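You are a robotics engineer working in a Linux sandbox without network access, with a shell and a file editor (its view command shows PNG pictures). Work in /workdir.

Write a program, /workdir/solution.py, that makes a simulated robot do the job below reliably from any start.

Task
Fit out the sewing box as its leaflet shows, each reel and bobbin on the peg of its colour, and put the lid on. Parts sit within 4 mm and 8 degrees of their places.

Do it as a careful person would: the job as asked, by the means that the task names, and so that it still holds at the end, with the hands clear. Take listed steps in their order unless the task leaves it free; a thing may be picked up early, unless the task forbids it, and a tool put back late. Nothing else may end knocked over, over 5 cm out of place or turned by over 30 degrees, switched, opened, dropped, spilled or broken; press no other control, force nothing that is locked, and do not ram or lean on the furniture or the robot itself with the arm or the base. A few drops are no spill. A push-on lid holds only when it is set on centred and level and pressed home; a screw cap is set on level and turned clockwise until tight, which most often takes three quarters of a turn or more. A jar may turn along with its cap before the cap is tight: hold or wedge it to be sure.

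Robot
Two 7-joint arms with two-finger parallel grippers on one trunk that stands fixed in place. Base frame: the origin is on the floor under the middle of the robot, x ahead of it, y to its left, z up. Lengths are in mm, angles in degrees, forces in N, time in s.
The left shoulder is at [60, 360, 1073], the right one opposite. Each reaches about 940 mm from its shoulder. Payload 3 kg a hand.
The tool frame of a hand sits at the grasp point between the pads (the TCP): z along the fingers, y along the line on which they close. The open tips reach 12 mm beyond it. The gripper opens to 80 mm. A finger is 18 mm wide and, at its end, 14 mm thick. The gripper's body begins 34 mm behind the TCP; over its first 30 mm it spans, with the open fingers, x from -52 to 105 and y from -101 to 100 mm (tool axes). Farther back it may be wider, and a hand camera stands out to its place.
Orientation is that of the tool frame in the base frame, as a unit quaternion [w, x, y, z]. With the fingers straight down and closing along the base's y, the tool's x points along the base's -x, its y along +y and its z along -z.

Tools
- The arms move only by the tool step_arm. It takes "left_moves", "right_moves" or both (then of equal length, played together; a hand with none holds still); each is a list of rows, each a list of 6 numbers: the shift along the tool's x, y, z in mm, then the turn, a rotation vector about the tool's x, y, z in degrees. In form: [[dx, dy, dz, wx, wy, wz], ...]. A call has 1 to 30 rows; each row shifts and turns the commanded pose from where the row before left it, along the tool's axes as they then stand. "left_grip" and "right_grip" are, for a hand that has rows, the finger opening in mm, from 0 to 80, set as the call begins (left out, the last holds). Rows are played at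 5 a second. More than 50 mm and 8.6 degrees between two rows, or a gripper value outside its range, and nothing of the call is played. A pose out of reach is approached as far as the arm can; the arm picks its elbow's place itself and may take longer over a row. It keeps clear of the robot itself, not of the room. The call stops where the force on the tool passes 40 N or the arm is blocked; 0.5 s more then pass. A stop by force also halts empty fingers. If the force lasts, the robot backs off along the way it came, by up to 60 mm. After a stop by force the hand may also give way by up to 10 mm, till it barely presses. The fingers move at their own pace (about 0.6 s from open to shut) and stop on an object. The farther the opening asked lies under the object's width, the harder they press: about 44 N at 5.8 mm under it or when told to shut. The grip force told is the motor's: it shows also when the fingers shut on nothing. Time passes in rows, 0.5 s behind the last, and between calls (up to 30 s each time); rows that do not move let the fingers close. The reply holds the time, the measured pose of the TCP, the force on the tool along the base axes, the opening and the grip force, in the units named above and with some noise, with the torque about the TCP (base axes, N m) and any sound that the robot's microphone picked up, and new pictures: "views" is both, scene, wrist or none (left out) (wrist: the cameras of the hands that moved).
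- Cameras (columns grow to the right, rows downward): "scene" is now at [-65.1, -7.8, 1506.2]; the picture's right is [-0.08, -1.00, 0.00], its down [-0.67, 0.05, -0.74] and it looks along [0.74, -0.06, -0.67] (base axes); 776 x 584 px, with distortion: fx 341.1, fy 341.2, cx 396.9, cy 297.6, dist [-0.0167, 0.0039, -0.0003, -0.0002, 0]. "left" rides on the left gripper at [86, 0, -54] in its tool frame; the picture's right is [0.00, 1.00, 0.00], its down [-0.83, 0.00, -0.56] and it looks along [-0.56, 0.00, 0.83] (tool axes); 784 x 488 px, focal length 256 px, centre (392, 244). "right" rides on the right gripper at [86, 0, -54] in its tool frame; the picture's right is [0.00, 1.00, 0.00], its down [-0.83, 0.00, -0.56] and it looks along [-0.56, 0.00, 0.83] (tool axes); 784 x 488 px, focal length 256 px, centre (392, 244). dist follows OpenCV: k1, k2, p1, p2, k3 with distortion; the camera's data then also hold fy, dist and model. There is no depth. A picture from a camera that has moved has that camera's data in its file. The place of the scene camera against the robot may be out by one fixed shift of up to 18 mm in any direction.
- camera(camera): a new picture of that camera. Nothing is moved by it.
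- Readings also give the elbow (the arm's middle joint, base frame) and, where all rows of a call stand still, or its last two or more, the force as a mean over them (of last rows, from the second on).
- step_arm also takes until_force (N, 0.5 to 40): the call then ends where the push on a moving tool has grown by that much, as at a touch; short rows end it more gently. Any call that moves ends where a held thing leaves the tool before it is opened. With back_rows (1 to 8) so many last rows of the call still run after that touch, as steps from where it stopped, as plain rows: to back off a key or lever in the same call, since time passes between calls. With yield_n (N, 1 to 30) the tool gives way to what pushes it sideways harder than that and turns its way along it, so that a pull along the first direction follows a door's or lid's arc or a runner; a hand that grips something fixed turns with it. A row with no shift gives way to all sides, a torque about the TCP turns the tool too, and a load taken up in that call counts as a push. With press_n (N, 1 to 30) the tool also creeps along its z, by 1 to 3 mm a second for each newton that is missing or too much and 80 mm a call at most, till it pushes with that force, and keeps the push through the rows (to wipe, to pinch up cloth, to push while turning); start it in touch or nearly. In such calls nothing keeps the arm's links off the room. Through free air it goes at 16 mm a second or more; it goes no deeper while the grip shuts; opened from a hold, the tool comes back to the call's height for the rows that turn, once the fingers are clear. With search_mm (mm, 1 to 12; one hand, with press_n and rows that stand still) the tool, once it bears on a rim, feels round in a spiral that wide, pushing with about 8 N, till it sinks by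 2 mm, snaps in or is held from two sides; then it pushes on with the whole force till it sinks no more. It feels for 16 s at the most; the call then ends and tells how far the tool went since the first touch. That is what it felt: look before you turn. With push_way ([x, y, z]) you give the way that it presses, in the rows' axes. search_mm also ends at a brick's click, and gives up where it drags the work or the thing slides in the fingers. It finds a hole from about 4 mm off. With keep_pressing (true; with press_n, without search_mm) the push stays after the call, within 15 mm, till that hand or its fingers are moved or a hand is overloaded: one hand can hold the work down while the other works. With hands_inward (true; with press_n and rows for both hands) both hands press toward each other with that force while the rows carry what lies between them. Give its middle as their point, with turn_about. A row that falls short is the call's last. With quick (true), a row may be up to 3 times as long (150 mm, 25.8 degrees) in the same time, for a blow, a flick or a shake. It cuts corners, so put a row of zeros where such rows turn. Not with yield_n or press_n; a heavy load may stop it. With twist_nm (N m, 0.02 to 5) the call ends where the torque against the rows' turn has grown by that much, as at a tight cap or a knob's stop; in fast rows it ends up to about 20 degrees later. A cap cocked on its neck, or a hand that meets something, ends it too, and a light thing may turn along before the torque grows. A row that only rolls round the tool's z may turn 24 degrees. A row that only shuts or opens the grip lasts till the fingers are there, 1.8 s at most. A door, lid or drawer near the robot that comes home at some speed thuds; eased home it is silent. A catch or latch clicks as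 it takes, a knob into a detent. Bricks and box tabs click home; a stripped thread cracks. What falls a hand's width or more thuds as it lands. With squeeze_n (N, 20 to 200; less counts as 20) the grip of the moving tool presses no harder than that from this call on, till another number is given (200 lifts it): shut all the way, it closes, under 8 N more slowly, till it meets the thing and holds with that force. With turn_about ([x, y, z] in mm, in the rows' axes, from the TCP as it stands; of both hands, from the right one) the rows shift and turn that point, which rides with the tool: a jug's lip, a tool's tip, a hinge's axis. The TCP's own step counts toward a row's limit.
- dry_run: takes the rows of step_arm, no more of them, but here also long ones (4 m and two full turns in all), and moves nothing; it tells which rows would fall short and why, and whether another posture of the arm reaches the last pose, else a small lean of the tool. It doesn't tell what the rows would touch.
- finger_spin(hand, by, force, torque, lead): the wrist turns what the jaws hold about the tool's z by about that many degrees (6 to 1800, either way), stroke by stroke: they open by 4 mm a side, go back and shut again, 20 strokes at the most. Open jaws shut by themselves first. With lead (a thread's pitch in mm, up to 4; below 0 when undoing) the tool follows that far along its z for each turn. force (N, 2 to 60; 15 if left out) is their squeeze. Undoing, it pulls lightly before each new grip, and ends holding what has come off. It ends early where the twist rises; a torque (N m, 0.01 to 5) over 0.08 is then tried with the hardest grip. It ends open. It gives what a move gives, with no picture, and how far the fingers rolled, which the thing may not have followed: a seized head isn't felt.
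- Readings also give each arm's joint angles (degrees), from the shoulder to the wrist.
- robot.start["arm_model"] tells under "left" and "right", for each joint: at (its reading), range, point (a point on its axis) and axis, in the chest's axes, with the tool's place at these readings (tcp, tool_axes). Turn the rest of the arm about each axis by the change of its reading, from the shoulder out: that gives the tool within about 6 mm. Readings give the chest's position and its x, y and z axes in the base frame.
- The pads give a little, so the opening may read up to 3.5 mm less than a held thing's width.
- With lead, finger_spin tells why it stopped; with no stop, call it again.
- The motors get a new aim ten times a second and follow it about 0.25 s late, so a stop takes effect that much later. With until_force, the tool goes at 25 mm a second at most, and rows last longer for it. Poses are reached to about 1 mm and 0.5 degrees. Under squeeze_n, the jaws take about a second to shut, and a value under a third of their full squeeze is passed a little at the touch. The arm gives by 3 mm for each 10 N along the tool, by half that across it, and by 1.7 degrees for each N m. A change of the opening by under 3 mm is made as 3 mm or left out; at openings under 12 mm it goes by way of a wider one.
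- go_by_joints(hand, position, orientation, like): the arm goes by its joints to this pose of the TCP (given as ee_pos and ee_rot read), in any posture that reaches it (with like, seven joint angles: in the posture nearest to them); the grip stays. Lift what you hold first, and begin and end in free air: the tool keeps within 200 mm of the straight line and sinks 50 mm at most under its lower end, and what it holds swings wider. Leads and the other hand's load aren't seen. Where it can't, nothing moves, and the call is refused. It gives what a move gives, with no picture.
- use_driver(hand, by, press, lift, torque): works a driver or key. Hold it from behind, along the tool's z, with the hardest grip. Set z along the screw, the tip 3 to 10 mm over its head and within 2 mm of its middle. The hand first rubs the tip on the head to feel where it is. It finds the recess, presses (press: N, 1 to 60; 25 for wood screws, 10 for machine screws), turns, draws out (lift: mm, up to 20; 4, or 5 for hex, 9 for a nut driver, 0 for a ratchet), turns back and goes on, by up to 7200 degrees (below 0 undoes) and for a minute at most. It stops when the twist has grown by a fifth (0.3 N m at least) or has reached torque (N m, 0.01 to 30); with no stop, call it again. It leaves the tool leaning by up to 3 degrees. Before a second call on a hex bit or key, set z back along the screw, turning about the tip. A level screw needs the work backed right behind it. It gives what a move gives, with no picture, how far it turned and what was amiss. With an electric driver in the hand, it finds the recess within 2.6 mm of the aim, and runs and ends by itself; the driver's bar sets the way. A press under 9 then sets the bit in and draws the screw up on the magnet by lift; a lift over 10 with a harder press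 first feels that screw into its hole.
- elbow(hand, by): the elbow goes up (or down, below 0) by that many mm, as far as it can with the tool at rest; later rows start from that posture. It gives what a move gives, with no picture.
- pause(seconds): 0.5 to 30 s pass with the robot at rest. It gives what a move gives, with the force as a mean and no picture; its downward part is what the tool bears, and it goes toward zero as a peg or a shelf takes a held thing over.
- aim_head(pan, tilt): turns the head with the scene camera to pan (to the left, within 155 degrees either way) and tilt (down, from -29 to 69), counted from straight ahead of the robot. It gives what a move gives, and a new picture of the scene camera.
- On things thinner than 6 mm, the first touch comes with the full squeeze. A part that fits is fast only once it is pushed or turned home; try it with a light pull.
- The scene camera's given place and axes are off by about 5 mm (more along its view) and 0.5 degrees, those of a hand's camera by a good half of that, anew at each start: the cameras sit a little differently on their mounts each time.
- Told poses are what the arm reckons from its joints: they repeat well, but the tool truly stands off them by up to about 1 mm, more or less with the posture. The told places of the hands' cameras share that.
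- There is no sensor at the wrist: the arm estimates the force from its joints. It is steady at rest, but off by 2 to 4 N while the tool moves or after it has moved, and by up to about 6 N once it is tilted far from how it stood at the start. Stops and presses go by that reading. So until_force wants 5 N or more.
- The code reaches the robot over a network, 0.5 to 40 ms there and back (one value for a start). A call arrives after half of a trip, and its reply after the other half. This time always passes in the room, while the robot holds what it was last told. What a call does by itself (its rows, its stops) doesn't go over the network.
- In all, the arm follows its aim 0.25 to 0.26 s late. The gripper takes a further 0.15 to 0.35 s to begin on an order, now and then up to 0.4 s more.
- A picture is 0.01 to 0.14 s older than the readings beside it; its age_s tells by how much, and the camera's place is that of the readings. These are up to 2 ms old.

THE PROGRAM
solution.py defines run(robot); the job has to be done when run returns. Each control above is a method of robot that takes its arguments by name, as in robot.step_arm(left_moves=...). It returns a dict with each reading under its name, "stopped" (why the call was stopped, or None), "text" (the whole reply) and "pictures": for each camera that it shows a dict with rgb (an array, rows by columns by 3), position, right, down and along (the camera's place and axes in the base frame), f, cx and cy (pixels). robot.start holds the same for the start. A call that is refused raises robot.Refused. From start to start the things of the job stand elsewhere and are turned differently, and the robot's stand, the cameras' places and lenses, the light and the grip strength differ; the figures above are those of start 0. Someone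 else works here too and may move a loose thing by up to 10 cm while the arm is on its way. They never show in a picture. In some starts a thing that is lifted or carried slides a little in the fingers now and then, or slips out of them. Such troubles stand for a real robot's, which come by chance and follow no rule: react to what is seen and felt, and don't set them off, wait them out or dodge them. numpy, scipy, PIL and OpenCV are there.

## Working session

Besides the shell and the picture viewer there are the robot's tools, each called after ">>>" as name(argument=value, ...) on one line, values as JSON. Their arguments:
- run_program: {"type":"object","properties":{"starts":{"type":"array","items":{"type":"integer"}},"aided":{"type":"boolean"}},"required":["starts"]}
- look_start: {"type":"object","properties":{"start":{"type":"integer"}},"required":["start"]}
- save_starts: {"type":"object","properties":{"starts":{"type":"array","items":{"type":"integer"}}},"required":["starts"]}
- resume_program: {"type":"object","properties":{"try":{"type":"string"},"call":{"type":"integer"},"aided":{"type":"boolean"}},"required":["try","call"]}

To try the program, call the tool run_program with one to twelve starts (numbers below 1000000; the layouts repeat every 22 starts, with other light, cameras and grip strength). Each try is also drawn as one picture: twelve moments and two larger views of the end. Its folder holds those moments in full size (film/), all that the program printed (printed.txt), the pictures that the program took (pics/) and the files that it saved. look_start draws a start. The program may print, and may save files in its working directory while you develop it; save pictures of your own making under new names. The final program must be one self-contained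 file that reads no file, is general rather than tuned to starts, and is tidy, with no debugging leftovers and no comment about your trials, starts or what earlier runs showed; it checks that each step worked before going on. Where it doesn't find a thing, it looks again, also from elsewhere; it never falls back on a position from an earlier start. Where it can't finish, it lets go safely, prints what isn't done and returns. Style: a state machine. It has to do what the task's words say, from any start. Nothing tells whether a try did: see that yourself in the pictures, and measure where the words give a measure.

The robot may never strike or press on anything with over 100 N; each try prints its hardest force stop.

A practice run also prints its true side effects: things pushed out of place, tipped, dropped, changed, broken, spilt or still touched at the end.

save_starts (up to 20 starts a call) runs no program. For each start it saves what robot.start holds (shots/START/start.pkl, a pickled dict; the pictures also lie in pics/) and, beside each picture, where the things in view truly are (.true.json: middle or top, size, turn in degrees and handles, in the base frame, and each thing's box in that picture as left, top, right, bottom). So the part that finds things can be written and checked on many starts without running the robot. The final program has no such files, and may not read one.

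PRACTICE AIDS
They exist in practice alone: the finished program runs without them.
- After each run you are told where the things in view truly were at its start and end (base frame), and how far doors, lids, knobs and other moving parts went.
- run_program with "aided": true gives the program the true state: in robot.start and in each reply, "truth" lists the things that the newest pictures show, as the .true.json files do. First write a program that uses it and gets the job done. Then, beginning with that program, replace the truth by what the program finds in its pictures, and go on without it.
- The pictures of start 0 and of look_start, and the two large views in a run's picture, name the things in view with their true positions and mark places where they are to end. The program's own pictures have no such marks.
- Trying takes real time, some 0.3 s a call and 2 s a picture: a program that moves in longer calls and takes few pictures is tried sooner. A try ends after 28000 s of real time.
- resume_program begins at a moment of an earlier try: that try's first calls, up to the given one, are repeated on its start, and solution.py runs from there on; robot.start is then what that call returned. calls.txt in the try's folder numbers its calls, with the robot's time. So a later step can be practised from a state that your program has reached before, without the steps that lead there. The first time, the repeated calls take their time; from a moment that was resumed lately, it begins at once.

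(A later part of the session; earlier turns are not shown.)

```bash
cd /workdir && cp -r src tmp/src_v7 && wc -l src/*.py && cat tmp/build.sh && ls tmp | head -100
```

```text
   20 src/p0_head.py
  116 src/p1_geometry.py
  187 src/p2_models.py
  214 src/p3_vision.py
  294 src/p4_finding.py
  174 src/p5_arm.py
  256 src/p6_planning.py
  657 src/p7_job.py
 1918 total
#!/bin/bash
cd /workdir; cat src/p[0-9]_*.py > tmp/sol.py; cat tmp/sol.py tmp/devtail.py > tmp/soldev.py
[ "$1" = dev ] && sed "s/^_CFG = {}/_CFG = dict($2)/" tmp/soldev.py > solution.py
[ "$1" = final ] && cp tmp/sol.py solution.py
python -m py_compile tmp/soldev.py
__pycache__
a.png
b.png
ba.py
ba2.py
ba8.log
ba9.log
build.sh
c1.pkl
c2.pkl
cal.pkl
cal.py
cases_16_31.pkl
cases_16_37.pkl
cases_16_38.pkl
cases_16_41.pkl
cases_16_44.pkl
ch_a.txt
ch_b.txt
ch_old.txt
chain.py
cl.py
col.py
coll.py
cols.pkl
crop.py
d1.log
d1.py
d2.log
d2.py
d3.py
d4.py
d5.py
d_a.txt
d_b.txt
det.py
det0.pkl
det1.pkl
det10.pkl
det11.pkl
det12.pkl
det13.pkl
det14.pkl
det15.pkl
det16.pkl
det17.pkl
det18.pkl
det19.pkl
det2.pkl
det2.py
det20.pkl
det21.pkl
det3.pkl
det4.pkl
det5.pkl
det6.pkl
det7.pkl
det8.pkl
det9.pkl
detall.sh
dev.py
devtail.py
e1.py
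e2.py
e3.py
e4.py
ed.py
ev.sh
geo.py
geom.py
hand.py
ik.py
init22.py
ins.py
ins2.py
ins3.py
j.py
j2.py
leaf.py
leafall.py
leaflet.png
lg.sh
m.py
m61.txt
meas.py
mem.log
mem.py
memrp.py
memrp.txt
n.txt
nf.py
nf2.py
nfall.sh
nv.py
o1.txt
o2.txt
ov.py
ov0.png
ov1.png
ov2.py
```

```bash
cd /workdir && cat src/p0_head.py src/p1*.py src/p2*.py
```

```text
"""Fits out the sewing box as its leaflet shows and puts the lid on.

Every thing is modelled as a few coloured convex solids. The hand cameras find the things by
colour and fit the outlines of these solids to the pictures; the same solids tell which grips
keep the hand clear. A state machine takes the parts in the leaflet's order.
Lengths are in mm, angles in degrees, poses are 4 x 4 matrices in the base frame.
"""
import collections
import contextlib
import copy
import dataclasses
import functools
import itertools

import cv2
import numpy as np
from scipy import ndimage
from scipy.spatial import ConvexHull
from scipy.spatial.transform import Rotation


# ---------------------------------------------------------------- poses and solids

def pose(x=0.0, y=0.0, z=0.0, yaw=0.0):
    return screw([x, y, z, 0, 0, yaw])


def screw(motion, pivot=(0, 0, 0)):
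    """The pose that turns by motion[3:] about the pivot and then shifts by motion[:3]."""
    T = np.eye(4)
    T[:3, :3] = Rotation.from_rotvec(np.array(motion[3:], float), degrees=True).as_matrix()
    T[:3, 3] = np.add(motion[:3], pivot) - T[:3, :3] @ pivot
    return T


def apply(T, points):
    return np.asarray(points, float) @ T[:3, :3].T + T[:3, 3]


def inverse(T):
    return np.linalg.inv(T)


def rotation_of(T):
    return Rotation.from_matrix(T[:3, :3]).as_rotvec(degrees=True)


def yaw_of(T):
    return np.degrees(np.arctan2(T[1, 0] - T[0, 1], T[0, 0] + T[1, 1]))


def lean_of(T):
    return np.degrees(np.arccos(np.clip(T[2, 2], -1, 1)))


def wrap(angle):
    return (angle + 180) % 360 - 180


def norm(vectors):
    return np.linalg.norm(vectors, axis=-1)


def first(pair):
    return pair[0]


class Solid:
    """A convex solid of one stuff."""

    def __init__(self, corners, stuff):
        hull = ConvexHull(corners)
        self.stuff, self.corners, self.triangles = stuff, hull.points, hull.simplices
        self.centre = self.corners.mean(0)
        self.radius = norm(self.corners - self.centre).max()
        self.planes, face = np.unique(hull.equations.round(5) + 0.0, axis=0, return_inverse=True)
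        face = face.ravel()
        self.edges = np.array([(*np.delete(triangle, k), face[i], face[j])
                               for i, triangle in enumerate(hull.simplices)
                               for k, j in enumerate(hull.neighbors[i]) if face[i] < face[j]])

    def outline(self, eye):
        """Both ends of the edges that bound the solid as seen from the eye."""
        front = self.planes[:, :3] @ eye + self.planes[:, 3] > 0
        edges = self.edges[front[self.edges[:, 2]] != front[self.edges[:, 3]]]
        return self.corners[edges[:, 0]], self.corners[edges[:, 1]]

    def hit(self, eye, rays):
        """How far the unit rays go till they enter the solid."""
        reach = np.full(len(rays), np.inf)
        aim = self.centre - eye
        near = np.flatnonzero(aim @ aim - (rays @ aim) ** 2 < self.radius ** 2)
        if len(near):
            slope = rays[near] @ self.planes[:, :3].T + 1e-12
            t = -(self.planes[:, :3] @ eye + self.planes[:, 3]) / slope
            enter, leave = np.where(slope < 0, t, -np.inf).max(1), np.where(slope > 0, t, np.inf).min(1)
            reach[near] = np.where((enter < leave) & (enter > 0), enter, np.inf)
        return reach

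    def distance(self, points):
        return (points @ self.planes[:, :3].T + self.planes[:, 3]).max(-1)

    def skin(self, spacing=2.5):
        """Points spread over the surface."""
        points = []
        for a, b, c in self.corners[self.triangles]:
            n = int(max(norm(a - b), norm(b - c), norm(c - a)) / spacing) + 1
            i, j = np.nonzero(np.add.outer(np.arange(n + 1), np.arange(n + 1)) <= n)
            points.append(a + np.outer(i / n, b - a) + np.outer(j / n, c - a))
        return thinned(np.vstack(points), spacing)


def thinned(points, spacing):
    return points[np.unique(np.round(points / spacing), axis=0, return_index=True)[1]]


def block(xs, ys, zs, stuff):
    return Solid(np.array(list(itertools.product(xs, ys, zs)), float), stuff)


def turned(profile, stuff, x=0.0, y=0.0):
    """A solid turned about an upright axis from its (radius, height) profile."""
    angles = np.radians(np.arange(0, 360, 15))
    return Solid(np.vstack([np.c_[x + 1.005 * r * np.cos(angles), y + 1.005 * r * np.sin(angles), np.full(24, z)]
                            for r, z in profile]), stuff)


def drum(radius, low, high, stuff, x=0.0, y=0.0):
    return turned([(radius, low), (radius, high)], stuff, x, y)


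def frame(outer, inner, zs, stuff):
    """Four walls between two rectangles, each given by its half sizes."""
    return [wall for s in (1, -1) for wall in (
        block((s * inner[0], s * outer[0]), (-outer[1], outer[1]), zs, stuff),
        block((-outer[0], outer[0]), (s * inner[1], s * outer[1]), zs, stuff))]


# ---------------------------------------------------------------- what the things look like

# Colours against the white of the table.
STUFF = {
    'table': (0.85, 0.85, 0.85), 'label': (0.92, 0.92, 0.9), 'finger': (0.65, 0.65, 0.66), 'pad': (0.21, 0.21, 0.21),
    'walnut': (0.39, 0.27, 0.18), 'beech': (0.76, 0.63, 0.47), 'felt': (0.33, 0.41, 0.41), 'rail': (0.3, 0.23, 0.18),
    'glass': (0.45, 0.44, 0.41), 'hole': (0.17, 0.13, 0.1), 'socket': (0.3, 0.24, 0.17), 'brass': (0.64, 0.5, 0.2),
    'red': (0.62, 0.21, 0.21), 'yellow': (0.78, 0.65, 0.2), 'green': (0.23, 0.44, 0.29), 'blue': (0.22, 0.33, 0.59),
    'purple': (0.42, 0.28, 0.54), 'orange': (0.75, 0.4, 0.19), 'teal': (0.19, 0.43, 0.44), 'pink': (0.85, 0.5, 0.66),
}
PEGS = {'red': 64.0, 'yellow': 32.0, 'green': -32.0, 'blue': -64.0}
FLOOR, WALL_TOP, LIP_TOP, BOARD, SOCKET = 8.0, 30.0, 35.0, 14.0, 10.0
SLOTS, SLOT_FLOOR = {'long divider': 34.0, 'first short divider': 0.0, 'second short divider': -34.0}, 4.0
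INSIDE = (64.0, 113.2)
CROSS_X, GROOVE_Y, RACK_X, POST_Y = 13.6, 38.2, 44.0, 96.0


def box_solids():
    ribs = [block((CROSS_X + k * 3.1, CROSS_X + k * 6.4), (s * 109, s * 113), (FLOOR, 28), 'beech')
            for s in (1, -1) for k in (1, -1)]
    ribs += [block((-64, -60), (s * GROOVE_Y + k * 3.1, s * GROOVE_Y + k * 6.4), (FLOOR, 28), 'beech')
             for s in (1, -1) for k in (1, -1)]
    return (frame((72, 121.5), INSIDE, (0, WALL_TOP), 'walnut')
            + frame((67.3, 116.4), (63.7, 112.7), (WALL_TOP, LIP_TOP), 'beech')
            + [block((-64, 64), (-113.2, 113.2), (0, FLOOR), 'felt')] + ribs)


def lid_solids():
    return frame((72, 121.5), (67, 116.4), (0, 54), 'walnut') + [
        block((-67, 67), (-116.4, 116.4), (51, 54.05), 'glass'),
        turned([(10, 54), (6, 64)], 'walnut'), turned([(11.5, 64.5), (11.5, 75), (9.5, 77.5)], 'walnut')]


def divider_solids(half, notches, notched, whole):
    def piece(ys, zs):
        return Solid(np.array([(x, np.clip(y, bevel - half, half - bevel), np.clip(z, 1 - bevel, 21 + bevel))
                               for x, y, z, bevel in itertools.product((-2.5, 2.5), ys, zs, (0, 1))]), 'beech')
    ends = [-half, *[n + s * 3.1 for n in notches for s in (-1, 1)], half]
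    return [piece((-half, half), whole)] + [piece(ends[i:i + 2], notched) for i in range(0, len(ends), 2)]


def holder_solids(filled):
    solids = [block((x + s * 2.7, x + s * 10.7), (-38, 38), (2, 11), 'rail') for x in SLOTS.values() for s in (1, -1)]
    if filled:
        solids += [block((x - 2.5, x + 2.5), (-half, half), (SLOT_FLOOR, SLOT_FLOOR + 22), 'beech')
                   for x, half in zip(SLOTS.values(), (112.5, 44, 44))]
    return solids


def rack_solids():
    solids = [block((-18.8, 18.8), (-111.8, 111.8), (1, BOARD), 'beech'), drum(8.5, BOARD, BOARD + 0.1, 'socket', y=-POST_Y),
              drum(9.4, BOARD, 27, 'beech', y=POST_Y), drum(6, 27, 41, 'beech', y=POST_Y),
              drum(4.6, BOARD, 44, 'walnut'), turned([(7.8, 44), (7.8, 57.5), (5.8, 60)], 'walnut')]
    for colour, y in PEGS.items():
        solids += [drum(14.6, BOARD, BOARD + 0.2, colour, y=y), turned([(3, BOARD), (3, 63), (1.8, 66)], 'beech', y=y)]
    return solids


def reel_solids(colour):
    return [turned([(11.5, 0), (12.2, 1), (11.9, 2.5)], 'beech'), drum(11.4, 2.5, 33.5, colour),
            turned([(11.9, 33.5), (12.2, 35), (11.5, 36)], 'beech'),
            drum(10.5, -0.05, 36.05, colour), drum(5, -0.1, 36.1, 'beech'), drum(3.6, -0.15, 36.15, 'hole')]


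def bobbin_solids(colour):
    return [drum(10, 0, 1.3, colour), drum(9.1, 1.3, 10.7, colour), drum(10, 10.7, 12, colour),
            drum(3.4, -0.1, 12.1, 'hole')]


@functools.cache
def hand_solids(opening):
    """The fingers, the body, the camera and the wrist in the tool frame."""
    solids = []
    for s in (1, -1):
        def prism(stuff, *levels):
            return Solid(np.array([(0.6 + k * half, s * (opening / 2 + y), z)
                                   for half, ys, z in levels for y in ys for k in (1, -1)]), stuff)
        solids += [prism('pad', (10.1, (0.2, 8.2), -5.8), (7.0, (-0.5, 10.0), 10.2)),
                   prism('finger', (10.1, (8.2, 13.2), -5.8), (7.0, (10.0, 14.8), 10.2)),
                   prism('finger', (10.1, (8.2, 13.7), -5.8), (10.9, (17.9, 24.5), -23.6)),
                   prism('finger', (10.9, (11.5, 24.5), -23.6), (9.5, (11.5, 25.0), -42)),
                   block((-9, 9), (s * opening / 2, s * (opening / 2 + 14.5)), (-6, 12), 'body')]
    body = [(s * x, y, z) for s in (1, -1) for y in (-102, 102) for x, z in ((21, -34), (31, -60), (31, -105))]
    camera = [(x, y, z) for y in (-14, 14) for x, z in ((72, -60), (90, -49), (111, -71), (93, -85), (30, -105))]
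    return solids + [Solid(np.array(body, float), 'body'), Solid(np.array(camera, float), 'body'),
                     block((-52, -28), (-16, 16), (-84, -44), 'body'), drum(46, -220, -105, 'body')]


def catalogue():
    shapes = {
        'box': box_solids(), 'lid': lid_solids(), 'rack': rack_solids(), 'holder': holder_solids(True),
        'long divider': divider_solids(112.5, (-GROOVE_Y, GROOVE_Y), (11, 22), (0, 11)),
        'first short divider': divider_solids(44, (-33.5,), (0, 11.5), (11.5, 22)),
        'second short divider': divider_solids(44, (-33.5,), (0, 11.5), (11.5, 22)),
        'needle case': [drum(7.3, 0, 33.4, 'purple'), drum(8, 33.4, 37.3, 'brass'),
                        turned([(7.8, 37.3), (7.9, 50), (6.8, 53), (3.9, 55), (1, 55.7)], 'purple')],
        'thimble': [drum(9.5, 0, 2, 'brass'), turned([(9, 2), (8.6, 14), (7.8, 19), (6.4, 22)], 'brass'),
                    drum(6.5, -0.1, 0, 'hole')],
        'pincushion': [drum(26.5, 0, 9.5, 'beech'),
                       turned([(25.5, 9.5), (26, 17), (24.8, 26), (20.5, 32), (6, 35.5)], 'orange')],
        'tape measure': [turned([(24, 0), (25.6, 2), (25.6, 18), (24, 20)], 'teal'), drum(16, 20, 20.1, 'label'),
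                         block((-28, -25), (-4, 4), (6, 14), 'finger')],
        'button tin': [drum(25.5, 0, 16, 'pink'), turned([(27, 16), (27, 25.5), (25.5, 27)], 'pink')],
    }
    for colour in PEGS:
        shapes[colour + ' reel'], shapes[colour + ' bobbin'] = reel_solids(colour), bobbin_solids(colour)
    return shapes


class Thing:
    """Solids at a pose. The turns about its y axis are those at which it can lie on a level surface."""

    def __init__(self, name, solids, at=None):
        self.name, self.solids, self.pose = name, solids, at
        self.round = name.split()[-1] not in ('box', 'lid', 'rack', 'holder', 'divider')
        self.sided, self.reversible = name in ('rack', 'holder'), name.split()[-1] in ('reel', 'bobbin')
        self.turns = (0, 90, 180) if self.round else {'rack': (0, 104, -104), 'lid': (0,)}.get(name, (0, 90, -90, 180))
        telling = {solid.stuff for solid in solids} - {'beech', 'label', 'hole', 'socket', 'finger', 'rail', 'glass'}
        self.marks = telling - {'walnut', 'brass'} or telling or {'beech'}
        corners = np.vstack([solid.corners for solid in solids])
        self.size, self.centre = np.ptp(corners, axis=0), (corners.min(0) + corners.max(0)) / 2
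        self.girths = np.array([np.delete(self.size, axis).max() for axis in range(3)])

    def at(self, T):
        twin = copy.copy(self)
        twin.pose = T
        return twin

    @property
    def place(self):
        return apply(self.pose, self.centre)

    @property
    def upright(self):
        return lean_of(self.pose) < 12

    def skin(self):
        return thinned(np.vstack([solid.skin() for solid in self.solids]), 2.5)

    def corners(self):
        return apply(self.pose, np.vstack([solid.corners for solid in self.solids]))

    def squashed(self, share):
        """The thing as it looks when pinched along its y axis to this share of its width."""
        scale = (share ** -0.2, share, 1)
        return Thing(self.name, [Solid(solid.corners * scale, solid.stuff) for solid in self.solids], self.pose)

    def rest(self, turn, level):
        """The pose, centred over the origin, in which the thing lies on this level once turned about its y axis."""
        turned_over = self.at(screw([0, 0, 0, 0, turn, 0]))
        return pose(*-turned_over.place[:2], level - turned_over.corners()[:, 2].min()) @ turned_over.pose

    def leans(self, turn):
        """Further turns about its y axis, 0 first, from which it falls back to this one."""
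        length, _, height = np.ptp(self.at(self.rest(turn, 0)).corners(), axis=0)
        return max(np.degrees(np.arctan2(length, height)) - 12, 0) * np.array([0, -0.4, 0.4, -0.7, 0.7, -1, 1])

    def flipped(self, axis):
        """The pose after half a turn about one of its own axes."""
        return self.pose @ screw([0, 0, 0, *180 * np.eye(3)[axis]], self.centre)

    def squared(self):
        """A pose in which it is all the same, but has its y axis level if it is round, and is up if it can be."""
        at = self.flipped(1) if self.reversible and self.pose[2, 2] < 0 else self.pose
        return at @ pose(yaw=np.degrees(np.arctan2(-at[2, 1], -at[2, 0]))) if self.round and at[2, 2] < 0.99 else at

    def levelled(self):
        """The pose once it is tipped onto the nearest of the sides that it can rest on."""
        at = self.squared()
        side = max((self.rest(turn, 0)[2, :3] for turn in self.turns), key=at[2, :3].dot)
        tip = Rotation.align_vectors([0, 0, 1], at[:3, :3] @ side)[0].as_rotvec(degrees=True)
        return screw([0, 0, 0, *tip], self.place) @ at

    def leeway(self, level):
        """How far it can be from a rough pose, as rows of shift and turn. If level, it cannot tip."""
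        axes = self.pose[:3, :3].T
        turns = np.eye(3)[2:] * 200 / self.size.max() if level else axes * 200 / self.girths[:, None]
        return np.block([[axes * (2 + self.size[:, None] / 40), 0 * axes], [0 * turns, np.clip(turns, -8, 8)]])

    def freedoms(self, shift, rise=0.0, lean=0.0):
        """How the thing can be out of place, as rows of shift and turn."""
        spin = 0.0 if self.round and abs(self.pose[2, 2]) > 0.97 else min(shift * 60 / self.size.max(), 8)
        rows = np.diag([shift, shift, rise, lean, lean, spin])
        return rows[rows.any(1)]
```

```bash
cd /workdir && cat src/p3*.py src/p4*.py
```

```text
# ---------------------------------------------------------------- seeing

def hue_and_saturation(rgb):
    a, b = (2 * rgb[..., 0] - rgb[..., 1] - rgb[..., 2]) / 6 ** 0.5, (rgb[..., 1] - rgb[..., 2]) / 2 ** 0.5
    return np.degrees(np.arctan2(b, a)), np.hypot(a, b) / (rgb.mean(-1) + 0.02)


def colourful(stuff):
    return np.ptp(STUFF[stuff]) > 0.1


class View:
    """A picture with the pose of its camera, in colours against the white of the table."""

    def __init__(self, picture, camera, hand):
        self.camera, self.hand, self.memo = camera, hand, {}
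        self.focal, self.middle = picture['f'], np.array([picture['cx'], picture['cy']]) - 0.5
        rgb = picture['rgb'].astype(np.float32)
        self.size = np.array(rgb.shape[1::-1])
        rays = self.rays(np.mgrid[:self.size[1]:6, :self.size[0]:6][::-1].reshape(2, -1).T)
        ground = rgb[::6, ::6].reshape(-1, 3)[rays[:, 2] < -0.3]
        white = np.ones(3)
        for tolerance in (0.4, 0.15, 0.08):
            level = ground / white
            plain = ground[np.ptp(level, axis=1) < tolerance * level.mean(1)]
            if len(plain) > 30:
                white = np.median(plain[plain.sum(1) >= np.median(plain.sum(1))], axis=0)
        self.image = rgb / np.maximum(white, 60).astype(np.float32)

    def project(self, points):
        seen = apply(inverse(self.camera), points)
        depth = np.maximum(seen[..., 2:], 1e-3)
        return seen[..., :2] / depth * self.focal + self.middle

    def rays(self, pixels):
        rays = np.c_[(pixels - self.middle) / self.focal, np.ones(len(pixels))] @ self.camera[:3, :3].T
        return rays / norm(rays)[:, None]

    def shows(self, pixels, border=3):
        return ((pixels > border) & (pixels < self.size - 1 - border)).all(-1)

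    def colours(self, pixels, image=None):
        """The picture's values at a two-dimensional array of pixels."""
        grid = np.clip(pixels, -1e4, 1e4).astype(np.float32)
        return cv2.remap(self.image if image is None else image, grid[..., 0], grid[..., 1], cv2.INTER_LINEAR,
                         borderMode=cv2.BORDER_REPLICATE)

    def cast(self, pixels, things):
        """At each pixel the stuff of the foremost solid of the things, its number (-1: the table) and its range."""
        rays, stuff = self.rays(pixels), []
        foremost, reach = np.full(len(rays), -1), np.full(len(rays), np.inf)
        for thing in things:
            eye, local = apply(inverse(thing.pose), self.camera[:3, 3]), rays @ thing.pose[:3, :3]
            for solid in thing.solids:
                if solid.stuff != 'body' and (solid.stuff != 'glass' or thing is things[0]):
                    t = solid.hit(eye, local)
                    foremost[t < reach] = len(stuff)
                    reach = np.minimum(t, reach)
                    stuff.append(solid.stuff)
        return np.array([*stuff, 'table'])[foremost], foremost, reach

    def beside(self, thing, others):
        return [other for other in (self.hand, *others) if other.name != thing.name]


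class Outline:
    """Points on the visible outline of a thing's solids in one view, with the colour step expected across each."""

    def __init__(self, view, thing, others, spacing=3.0):
        self.view = view
        eye = apply(inverse(thing.pose), view.camera[:3, 3])
        points, ways, owners = [], [], []
        for index, solid in enumerate(s for s in thing.solids if s.stuff != 'body'):
            a, b = solid.outline(eye)
            run = np.r_[0, np.cumsum(norm(b - a) * view.focal / np.maximum(norm((a + b) / 2 - eye), 50))]
            at = np.arange(spacing / 2, run[-1], spacing)
            edge = np.searchsorted(run, at) - 1
            points.append(a[edge] + (b - a)[edge] * ((at - run[edge]) / np.diff(run)[edge])[:, None])
            ways.append(np.c_[(b - a)[edge] / norm(b - a)[edge, None], solid.centre - points[-1]])
            owners.append(np.full(len(at), index))
        points, ways, owners = apply(thing.pose, np.vstack(points)), np.vstack(ways), np.concatenate(owners)
        pixels = view.project(points)
        keep = view.shows(pixels)
        points, ways, owners, pixels = points[keep], ways[keep], owners[keep], pixels[keep]
        along = view.project(points + 0.1 * ways[:, :3] @ thing.pose[:3, :3].T) - pixels
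        inward = view.project(points + 0.01 * ways[:, 3:] @ thing.pose[:3, :3].T) - pixels
        normals = along[:, ::-1] * (1, -1) / (norm(along)[:, None] + 1e-12)
        normals *= np.where((normals * inward).sum(1) > 0, -1, 1)[:, None]

        sides = view.cast(np.vstack([pixels - 0.8 * normals, pixels + 0.8 * normals]), [thing, *view.beside(thing, others)])
        stuff, foremost, reach = (side.reshape(2, -1) for side in sides)
        hidden = (foremost[1] > owners.max(initial=0)) & (reach[1] < norm(points - view.camera[:3, 3]) - 5)
        keep = (foremost[0] == owners) & (stuff[0] != stuff[1]) & ~hidden
        self.points, self.pixels, self.normals = points[keep], pixels[keep], normals[keep]
        self.stuff = stuff[:, keep]
        self.gauges = np.array([gauge(*pair) for pair in self.stuff.T]).reshape(-1, 3)

    def __len__(self):
        return len(self.points)

    def steps(self, offsets):
        """The colour step found at these offsets along each normal, as a share of the expected one."""
        lines = self.pixels[:, None] + offsets[:, None] * self.normals[:, None]
        inner, outer = (self.view.colours(lines + s * self.normals[:, None]) for s in (-1, 1))
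        light = (inner + outer).mean((1, 2)) / [np.mean(STUFF[a]) + np.mean(STUFF[b]) for a, b in self.stuff.T]
        jump = (inner - outer) / np.clip(light, 0.6, 1.3)[:, None, None]
        steps = np.einsum('nsc,nc->ns', jump, self.gauges)
        unsigned = (self.stuff[0] == 'finger') & (self.stuff[1] != 'pad')
        steps[unsigned] = norm(jump[unsigned]) / 0.4
        return steps

    def rates(self, motions):
        """How far each point moves along its normal, in pixels, for each of these small motions."""
        return np.array([((self.view.project(apply(T, self.points)) - self.pixels) * self.normals).sum(1)
                         for T in motions]).T


@functools.cache
def gauge(inner, outer):
    """The weights of red, green and blue that best tell two stuffs apart, whatever their shading."""
    a, b = np.array(STUFF[inner]), np.array(STUFF[outer])
    weights = np.linalg.solve(0.004 * np.eye(3) + 0.04 * (np.outer(a, a) + np.outer(b, b)), a - b)
    return weights / (weights @ (a - b))


STEP = 0.5            # pixels between the samples across an edge
SMALL = 0.01          # the share of a freedom by which its effect is tried


def best_motion(outlines, motions, span):
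    """The amounts of the given small motions (each of its own scale) that bring the outlines onto edges.

    Searches about span scales wide, narrowing a cloud of guesses on ever sharper edges, then fits to a
    fraction of a pixel. Gives the amounts and the share of the outline that lies on an edge.
    """
    rates = np.vstack([outline.rates(motions) for outline in outlines]) / SMALL
    reach = int(min(60, 3 + 1.5 * span * np.percentile(norm(rates), 80)) / STEP)
    offsets = np.arange(-reach, reach + 1) * STEP
    steps = np.vstack([outline.steps(offsets) for outline in outlines])
    rows = np.arange(len(steps))
    strength = np.tanh(2 * np.maximum(steps, 0)) ** 2
    amounts, spread = np.zeros(rates.shape[1]), np.eye(rates.shape[1]) * span ** 2
    dice = np.random.default_rng(0)
    for _ in range(8):
        blur = 0.25 * np.median(np.sqrt(np.einsum('ni,ij,nj->n', rates, spread, rates)))
        if blur < 0.15:
            break
        soft = ndimage.gaussian_filter1d(strength, blur / STEP, axis=1, mode='constant')
        guesses = np.vstack([amounts, dice.multivariate_normal(amounts, spread, 400)])
        some = rows[::len(rows) // 700 + 1]
        index = np.clip(np.rint(guesses @ rates[some].T / STEP).astype(int) + reach, 0, 2 * reach)
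        best = guesses[np.argsort(-soft[some, index].sum(1))[:30]]
        amounts, spread = best[:8].mean(0), 0.15 * spread + 0.85 * np.cov(best.T).reshape(spread.shape)
    for window in (2.0, 1.5, 1.0, 1.0):
        expected = rates @ amounts
        peak = np.clip((np.maximum(steps, 0) * np.exp(-0.5 * ((offsets - expected[:, None]) / (1.5 * window)) ** 2))
                       .argmax(1), 2, 2 * reach - 2)
        for _ in range(2):
            peak = np.clip(peak + np.array([steps[rows, peak + k] for k in (-1, 0, 1)]).argmax(0) - 1, 2, 2 * reach - 2)
        low, mid, high = (steps[rows, peak + k] for k in (-2, 0, 2))
        found = offsets[peak] + np.clip(STEP * (high - low) / np.maximum(2 * mid - low - high, 1e-3), -0.5, 0.5)
        weight = strength[rows, peak] / (1 + ((found - expected) / (0.6 * window)) ** 2) ** 2
        normal = rates.T @ (rates * weight[:, None]) / 4
        amounts = np.linalg.solve(normal + np.eye(len(amounts)), rates.T @ (weight * found) / 4)
    miss = found - rates @ amounts
    return amounts, np.mean((np.abs(miss) < 1.3) & (mid > 0.2))


def fit(thing, views, others, freedoms, span=1.0, pivot=None):
    """Moves the thing within its freedoms (rows of shift and turn) till its outline matches the views.

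    Gives the share of the outline that is seen, 0 if too little of it is in view.
    """
    freedoms, support = np.array(freedoms, float), 0.0
    for width in (span, 0.25 * span, 0.0):
        outlines = [o for o in (Outline(view, thing, others) for view in views) if len(o)]
        if sum(map(len, outlines)) < 12:
            return 0.0
        about = thing.place if pivot is None else pivot
        motions = [screw(SMALL * freedom, about) for freedom in freedoms]
        amounts, support = best_motion(outlines, motions, width)
        thing.pose = screw(amounts @ freedoms, about) @ thing.pose
    return support


def favours(colours, stuff, rival):
    """Which of the colours speak for the stuff against the rival. Where the table is expected, anything may lie."""
    if stuff == 'table':
        return ~favours(colours, rival, stuff)
    nearer = (colours - np.add(STUFF[stuff], STUFF[rival]) / 2) @ gauge(stuff, rival) > 0
    hues, own_hue = hue_and_saturation(colours)[0], hue_and_saturation(np.array(STUFF[stuff]))[0]
    return nearer & (abs(wrap(hues - own_hue)) < 35) if rival == 'table' and colourful(stuff) else nearer


def presence(thing, views, others, rivals=()):
    """Of the pixels that would differ with the rivals in the thing's stead, the share that shows the thing.

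    Slivers no wider than the blur do not count.
    """
    votes = []
    for view in views:
        corners = view.project(np.vstack([each.corners() for each in (thing, *rivals)]))
        low, high = np.clip([corners.min(0), corners.max(0)], 0, view.size - 1)
        pixels = np.stack(np.meshgrid(*np.linspace(low, high, 44).T), -1).reshape(-1, 2)
        own, rival = (view.cast(pixels, [*scene, *view.beside(thing, others)])[0] for scene in ([thing], rivals))
        differ = (own != rival) & (own != 'glass') & (rival != 'glass')
        blur = np.rint(2.5 * 44 / np.maximum(high - low, 5)[::-1]).astype(int).clip(1)
        differ = ndimage.binary_opening(differ.reshape(44, 44), np.ones(blur)).ravel()
        colours = view.colours(pixels[None])[0]
        for a, b in set(zip(own[differ], rival[differ])):
            votes += list(favours(colours[differ & (own == a) & (rival == b)], a, b))
    return (sum(votes) + 2) / (len(votes) + 4)


# ---------------------------------------------------------------- finding things

CELL, CORNER, CELLS = 2.5, np.array([440.0, -640.0]), (256, 500)


def likeness(view, stuff):
    """For each pixel, how well its colour suits the stuff."""
    if stuff not in view.memo:
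        if 'hue' not in view.memo:
            view.memo['hue'] = hue_and_saturation(cv2.GaussianBlur(view.image, (0, 0), 0.7))
        hue, saturation = view.memo['hue']
        own_hue, own_saturation = map(float, hue_and_saturation(np.array(STUFF[stuff])))
        misfit = ((wrap(hue - own_hue) / (5 + 1.5 / own_saturation)) ** 2
                  + (np.log(saturation / own_saturation + 1e-3) / 0.4) ** 2)
        view.memo[stuff] = (255 * np.exp(-0.5 * misfit)).astype(np.uint8)
    return view.memo[stuff]


def unhidden(view):
    """The pixels that the hand leaves free."""
    if 'free' not in view.memo:
        free = np.full(view.size[::-1], 255, np.uint8)
        for solid in view.hand.solids:
            if solid.stuff != 'body':
                corners = view.project(apply(view.hand.pose, solid.corners))
                cv2.fillConvexPoly(free, cv2.convexHull(corners.astype(np.int32)), 0)
        free[-20:] = 0
        view.memo['free'] = cv2.erode(free, np.ones((5, 5)))
    return view.memo['free']


def on_plane(view, image, height):
    """A picture of the view as it falls on the level plane at this height, and how far each cell is from the eye."""
    lens = np.array([[view.focal, 0, view.middle[0]], [0, view.focal, view.middle[1]], [0, 0, 1]])
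    plane = inverse(view.camera)[:3] @ [[0, CELL, CORNER[0]], [CELL, 0, CORNER[1]], [0, 0, height], [0, 0, 1]]
    row, column = (np.arange(cells, dtype=np.float32) for cells in CELLS)
    x, y, depth = (a * column + b * row[:, None] + c for a, b, c in plane.tolist())
    image = cv2.warpPerspective(image, lens @ plane, CELLS[::-1], flags=cv2.WARP_INVERSE_MAP + cv2.INTER_LINEAR)
    return image, np.where(depth > 20, np.sqrt(x * x + y * y + depth * depth), np.inf)


def plan_view(views, stuff, height):
    """A map of the level plane at this height: how much the views agree that the stuff is there."""
    total, weights = np.zeros((2, *CELLS), np.float32)
    for view in views:
        image, distance = on_plane(view, cv2.merge([likeness(view, stuff), unhidden(view)]), height)
        weight = (image[..., 1] == 255) / (distance ** 2 + 200.0 ** 2)
        total += weight * image[..., 0]
        weights += weight
    return total / np.maximum(weights, 1e-12) / 255


def stencils(thing, rest):
    """Level cuts through the larger solids of a standing thing: their stuff, their height, and their shape
    less its surround."""
    size = int(max(norm(apply(rest, solid.corners)[:, :2]).max() for solid in thing.solids) / CELL) + 8
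    grid = np.mgrid[-size:size + 1, -size:size + 1].transpose(1, 2, 0) * CELL + 0.01
    layers = {}
    for solid in thing.solids:
        heights = apply(rest, solid.corners)[:, 2]
        for share in (0.2, 0.8) if np.ptp(heights) > 9 else (0.8,):
            level = heights.min() + share * np.ptp(heights)
            cut = solid.distance(apply(inverse(rest), np.dstack([grid, np.full(grid.shape[:2], level)]))) < 0
            if solid.stuff in thing.marks and cut.sum() * CELL ** 2 > 100:
                key = (solid.stuff, round(level / 3) * 3)
                layers[key] = layers.get(key, False) | cut
    for (stuff, level), mask in layers.items():
        mask = mask.astype(np.uint8)
        ring = cv2.dilate(mask, np.ones((9, 9))) - cv2.dilate(mask, np.ones((3, 3)))
        yield stuff, level, (mask / mask.sum() - ring / ring.sum()).astype(np.float32)


def guesses(thing, views, rest):
    """The poses where the colours suit the thing as it stands on a level surface, the best first."""
    yaws = [0] if thing.round else np.arange(0, 360 if thing.sided else 180, min(600 / thing.size.max(), 15))
    best, best_yaw = np.full(CELLS, -1.0, np.float32), np.zeros(CELLS)
    layers = [(plan_view(views, stuff, level), stencil) for stuff, level, stencil in stencils(thing, rest)]
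    for yaw in yaws:
        score = 0
        for plan, stencil in layers:
            middle = (len(stencil) - 1) / 2
            stencil = cv2.warpAffine(stencil, cv2.getRotationMatrix2D((middle, middle), float(yaw), 1), stencil.shape)
            score += cv2.filter2D(plan, -1, stencil, borderType=cv2.BORDER_CONSTANT) / len(layers)
        best_yaw[score > best] = yaw
        best = np.maximum(best, score)
    peaks = np.argwhere((best == cv2.dilate(best, np.ones((9, 9)))) & (best > 0.08))
    peaks = peaks[np.argsort(-best[tuple(peaks.T)])[:30]]
    return [pose(*(CORNER + CELL * peak), 0, best_yaw[tuple(peak)]) @ rest for peak in peaks]


def gap(points, things):
    """The least distance from the points to the things' solids; below 0 inside them."""
    least = np.inf
    for thing in things:
        local = apply(inverse(thing.pose), points)
        for solid in thing.solids:
            near = local[norm(local - solid.centre) < solid.radius + min(max(least, 0), 40)]
            if len(near):
                least = min(least, solid.distance(near).min())
    return least


def overlaps(thing, others):
    core = np.array([solid.centre + 0.5 * (corner - solid.centre) for solid in thing.solids for corner in solid.corners])
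    return gap(apply(thing.pose, core), [other for other in others if other is not thing]) < 0.5


def nearest_views(views, point, count=4):
    def free(view):
        pixel = view.project(point)
        return view.shows(pixel, 8) and unhidden(view)[int(pixel[1]), int(pixel[0])]
    return sorted(filter(free, views), key=lambda view: norm(view.camera[:3, 3] - point))[:count]


def right_way_round(thing, views, others, axes, freedoms):
    """Of the thing's pose and those after half a turn about these axes, the one that the views bear out."""
    best = thing
    for axis in axes:
        rival = thing.at(thing.flipped(axis))
        fit(rival, views, others, freedoms)
        if presence(rival, views, others, [best]) > 0.5:
            best = rival
    return best.pose


def search(thing, views, others, table):
    """Looks in the views for the thing, standing on the table.

    Gives how well it is seen at the best place, from 0 to 1, and its pose there.
    """
    trials = (thing.at(at) for at in guesses(thing, views, thing.rest(0, table)))
    best = (0.0, thing)
    for count, trial in enumerate(trial for trial in trials if not overlaps(trial, others)):
        if count >= (3 if best[0] > 0.7 else 10):
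            break
        near = nearest_views(views, trial.place)
        score = (fit(trial, near, others, trial.freedoms(5)) + presence(trial, near, others)) / 2
        if score > best[0] and not overlaps(trial, others):
            best = (score, trial)
    score, trial = best
    if thing.round or not score:
        return score, trial.pose
    return score, right_way_round(trial, nearest_views(views, trial.place), others, [2], trial.freedoms(2))


def tab_heading(tape, views):
    """The turn about the tape measure's axis from where its tab is thought to be to where it is seen."""
    turns = np.arange(-180, 180, 2)
    outward = -np.c_[np.cos(np.radians(turns)), np.sin(np.radians(turns)), np.zeros(len(turns))]
    points = apply(tape.pose, 26.5 * outward[:, None] + [(0, 0, z) for z in (8, 10, 12)])
    total, weights = np.zeros(len(turns)), np.full(len(turns), 0.05)
    for view in views:
        pixels, toward = view.project(points), view.camera[:3, 3] - points[:, 1]
        facing = (toward * (outward @ tape.pose[:3, :3].T)).sum(1) / norm(toward)
        weight = np.maximum(facing - 0.3, 0) * (view.colours(pixels, unhidden(view)).min(1) == 255) * view.shows(pixels[:, 1])
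        total += weight * np.clip(1 - hue_and_saturation(view.colours(pixels))[1] / 0.4, 0, 1).mean(1)
        weights += weight
    grey = ndimage.gaussian_filter1d(total / weights, 3, mode='wrap')
    return turns[grey.argmax()] if grey.max() > 0.25 else 0


# ---------------------------------------------------------------- finding a part that has fallen

LAYERS = np.arange(0, 112, 4)       # heights over the table at which a fallen part is looked for


class Coat:
    """Points spread over the outside of a thing, about its centre, where it shows one of its main colours."""

    def __init__(self, thing):
        points, normals, stuffs = [], [], []
        for solid in thing.solids:
            skin = solid.skin(1.5)
            faces = solid.planes[(skin @ solid.planes[:, :3].T + solid.planes[:, 3]).argmax(1), :3]
            bare = np.min([other.distance(skin + 0.02 * faces) for other in thing.solids], axis=0) > 0
            points += list(skin[bare] - thing.centre)
            normals += list(faces[bare])
            stuffs += [solid.stuff] * bare.sum()
        self.stuffs = [stuff for stuff, count in collections.Counter(stuffs).most_common()
                       if count > 0.36 * len(stuffs) and colourful(stuff)]
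        some = np.random.default_rng(0).choice(np.flatnonzero(np.isin(stuffs, self.stuffs)), 300, replace=False)
        self.points, self.normals = np.array(points)[some], np.array(normals)[some]
        self.kinds = np.array([self.stuffs.index(stuffs[k]) for k in some])

    def match(self, clues, turns, places):
        """How much of what speaks for the thing it covers in each of these poses, less what speaks against it."""
        axes, total = turns.as_matrix().transpose(0, 2, 1), 0
        points, normals = self.points @ axes + places[:, None], self.normals @ axes
        for view, image in clues.items():
            toward = view.camera[:3, 3] - points
            distance, seen = norm(toward), view.colours(view.project(points), image)
            area = np.maximum((toward * normals).sum(-1), 0) / distance * (distance < seen[..., 0] + 2)
            total += (area * seen[:, np.arange(len(self.kinds)), 1 + self.kinds]).mean(1)
        return 4 * total / max(len(clues), 3)


def clues_in(view, stuffs, width, others):
    """For each pixel, how far the eye gets there, and whether it speaks for or against each stuff of a lost thing.

    A colour says little where known things account for it, and nothing over areas much wider than the thing.
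    """
    pixels = np.mgrid[:view.size[1]:2, :view.size[0]:2][::-1].reshape(2, -1).T + 0.5
    known, _, reach = (values.reshape(view.size[::-1] // 2) for values in view.cast(pixels, [view.hand, *others]))
    shown = [(likeness(view, stuff) > 15).astype(np.uint8) for stuff in stuffs]
    (hue, saturation), light, accounted = view.memo['hue'], view.image.sum(-1), False
    for stuff in filter(colourful, set(known.flat)):
        own_hue, own_saturation = hue_and_saturation(np.array(STUFF[stuff]))
        accounted |= (ndimage.maximum_filter(known == stuff, 3).repeat(2, 0).repeat(2, 1) & (abs(wrap(hue - own_hue)) < 20)
                      & (saturation < 1.6 * own_saturation) & (light < 1.8 * sum(STUFF[stuff])))
    holes = cv2.morphologyEx(np.max(shown, axis=0), cv2.MORPH_BLACKHAT, np.ones((11, 11)))
    layers = [np.minimum(reach, 2000).repeat(2, 0).repeat(2, 1) * (unhidden(view) > 0)]
    for own in shown:
        wide = cv2.morphologyEx(cv2.dilate(own, np.ones((5, 5))), cv2.MORPH_OPEN, np.ones((2 * int(width) + 7,) * 2))
        layers.append(np.where(own, np.where(accounted, 0.25, 1) * (1 - wide), holes - 1.0))
    return np.dstack(layers).astype(np.float32)


def likely_points(clues, table):
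    """Points over the table at which the clues of the views agree, and how much they do."""
    total, weights = np.zeros((2, len(LAYERS), *CELLS), np.float32)
    for (view, image), (k, height) in itertools.product(clues.items(), enumerate(table + LAYERS)):
        seen, distance = on_plane(view, image, height)
        weight = (distance < seen[..., 0] + 3) * np.minimum(250 / distance, 1) ** 2
        total[k] += weight * np.minimum(seen[..., 1], 2 * seen[..., 1])
        weights[k] += weight
    volume = ndimage.gaussian_filter(np.maximum(total, 0) / (weights + 1.5), 1)
    cells = np.argwhere(volume > 0.04)
    return np.c_[CORNER + CELL * cells[:, 1:], table + LAYERS[cells[:, 0]]], volume[tuple(cells.T)]


def hunches(thing, coat, clues, points, odds, table):
    """Three unlike poses about these points in which the thing best fits the clues, each with its merit.

    Poses are drawn at random, and the best of them are jolted ever more gently, each keeping what helps it.
    """
    def merits_of(turns, places):
        heights = turns.as_matrix()[:, 2] @ coat.points.T + places[:, 2:] - table
        return coat.match(clues, turns, places) + 0.03 * np.minimum(heights.min(1), 0) - 0.001 * heights.mean(1)

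    dice, drawn, kept, brood = np.random.default_rng(0), 1500, 20, 12
    turns = Rotation.from_euler('yz', np.c_[dice.choice(thing.turns, drawn), dice.uniform(0, 360, drawn)], degrees=True)
    turns = Rotation.from_rotvec(dice.normal(size=(drawn, 3)) * dice.choice([0.02, 0.1, 0.4], (drawn, 1))) * turns
    places = dice.choice(points, drawn, p=odds / odds.sum()) - turns.apply(0.8 * dice.choice(coat.points, drawn))
    best = np.argsort(-merits_of(turns, places))[:kept]
    for scale in np.geomspace(5, 0.8, 20):
        jolts = scale * dice.normal(size=(kept * brood, 6)) * (dice.random((kept * brood, 6)) < 0.5)
        jolts[::brood], parents = 0, best.repeat(brood)
        turns = turns[parents] * Rotation.from_rotvec(2 * jolts[:, 3:] / thing.girths)
        places = places[parents] + jolts[:, :3]
        merits = merits_of(turns, places)
        best = merits.reshape(kept, brood).argmax(1) + brood * np.arange(kept)
    found = []
    for k in best[np.argsort(-merits[best])]:
        trial = thing.at(screw([*places[k], *turns[k].as_rotvec(degrees=True)]) @ pose(*-thing.centre))
        axis = 2 if thing.round else 0
        if all(norm(trial.place - other.place) > 4 or abs(trial.pose[:3, axis] @ other.pose[:3, axis]) < 0.95
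               for _, other in found):
            found.append((merits[k], trial))
    return found[:3]


def borne(thing, others, table):
    """Tells whether the table or one of the others is just under the thing."""
    points = apply(pose(z=-3) @ thing.pose, thing.skin)
    return points[:, 2].min() < table + 2 or gap(points, others) < 1


def hunt(thing, views, others, table):
    """Looks in the views for the thing, lying any way and on anything, most of all near where it was last.

    Gives how well it is seen at the best place, from 0 to 1, and its pose there.
    """
    coat, best = Coat(thing), (0.0, thing.pose)
    clues = {view: clues_in(view, coat.stuffs, np.median(thing.size), others) for view in views}
    points, agreement = likely_points(clues, table)
    odds = (agreement / (100 + norm((points - thing.place)[:, :2]))) ** 2 / (60 + points[:, 2] - table)
    axes = [] if thing.reversible else [1] if thing.round else [0, 1, 2] if thing.name in SLOTS else [2]
    for _ in range(4):
        if best[0] > 0.8 or not odds.any():
            break
        spot = points[odds.argmax()]
        near, about = nearest_views(views, spot, 5), norm((points - spot)[:, :2]) < 30 + 0.2 * thing.size.max()
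        found = hunches(thing, coat, {view: clues[view] for view in near}, points, odds ** 2 * about, table)
        odds = odds * ~about
        for (merit, hunch), level in itertools.product(found, (False, True)):
            trial = thing.at(hunch.levelled() if level else hunch.pose)
            if fit(trial, near, others, trial.leeway(level)) > 0.3:
                trial.pose = right_way_round(trial, near, others, axes, trial.leeway(level) / 3)
                score = (fit(trial, near, others, trial.leeway(level) / 2) + presence(trial, near, others)) / 2
                score -= 0.3 * max(0.5 - merit, 0) + 0.02 * (not level) + 0.2 * (not borne(trial, others, table))
                best = max(best, (score, trial.squared()), key=first)
    return best
```

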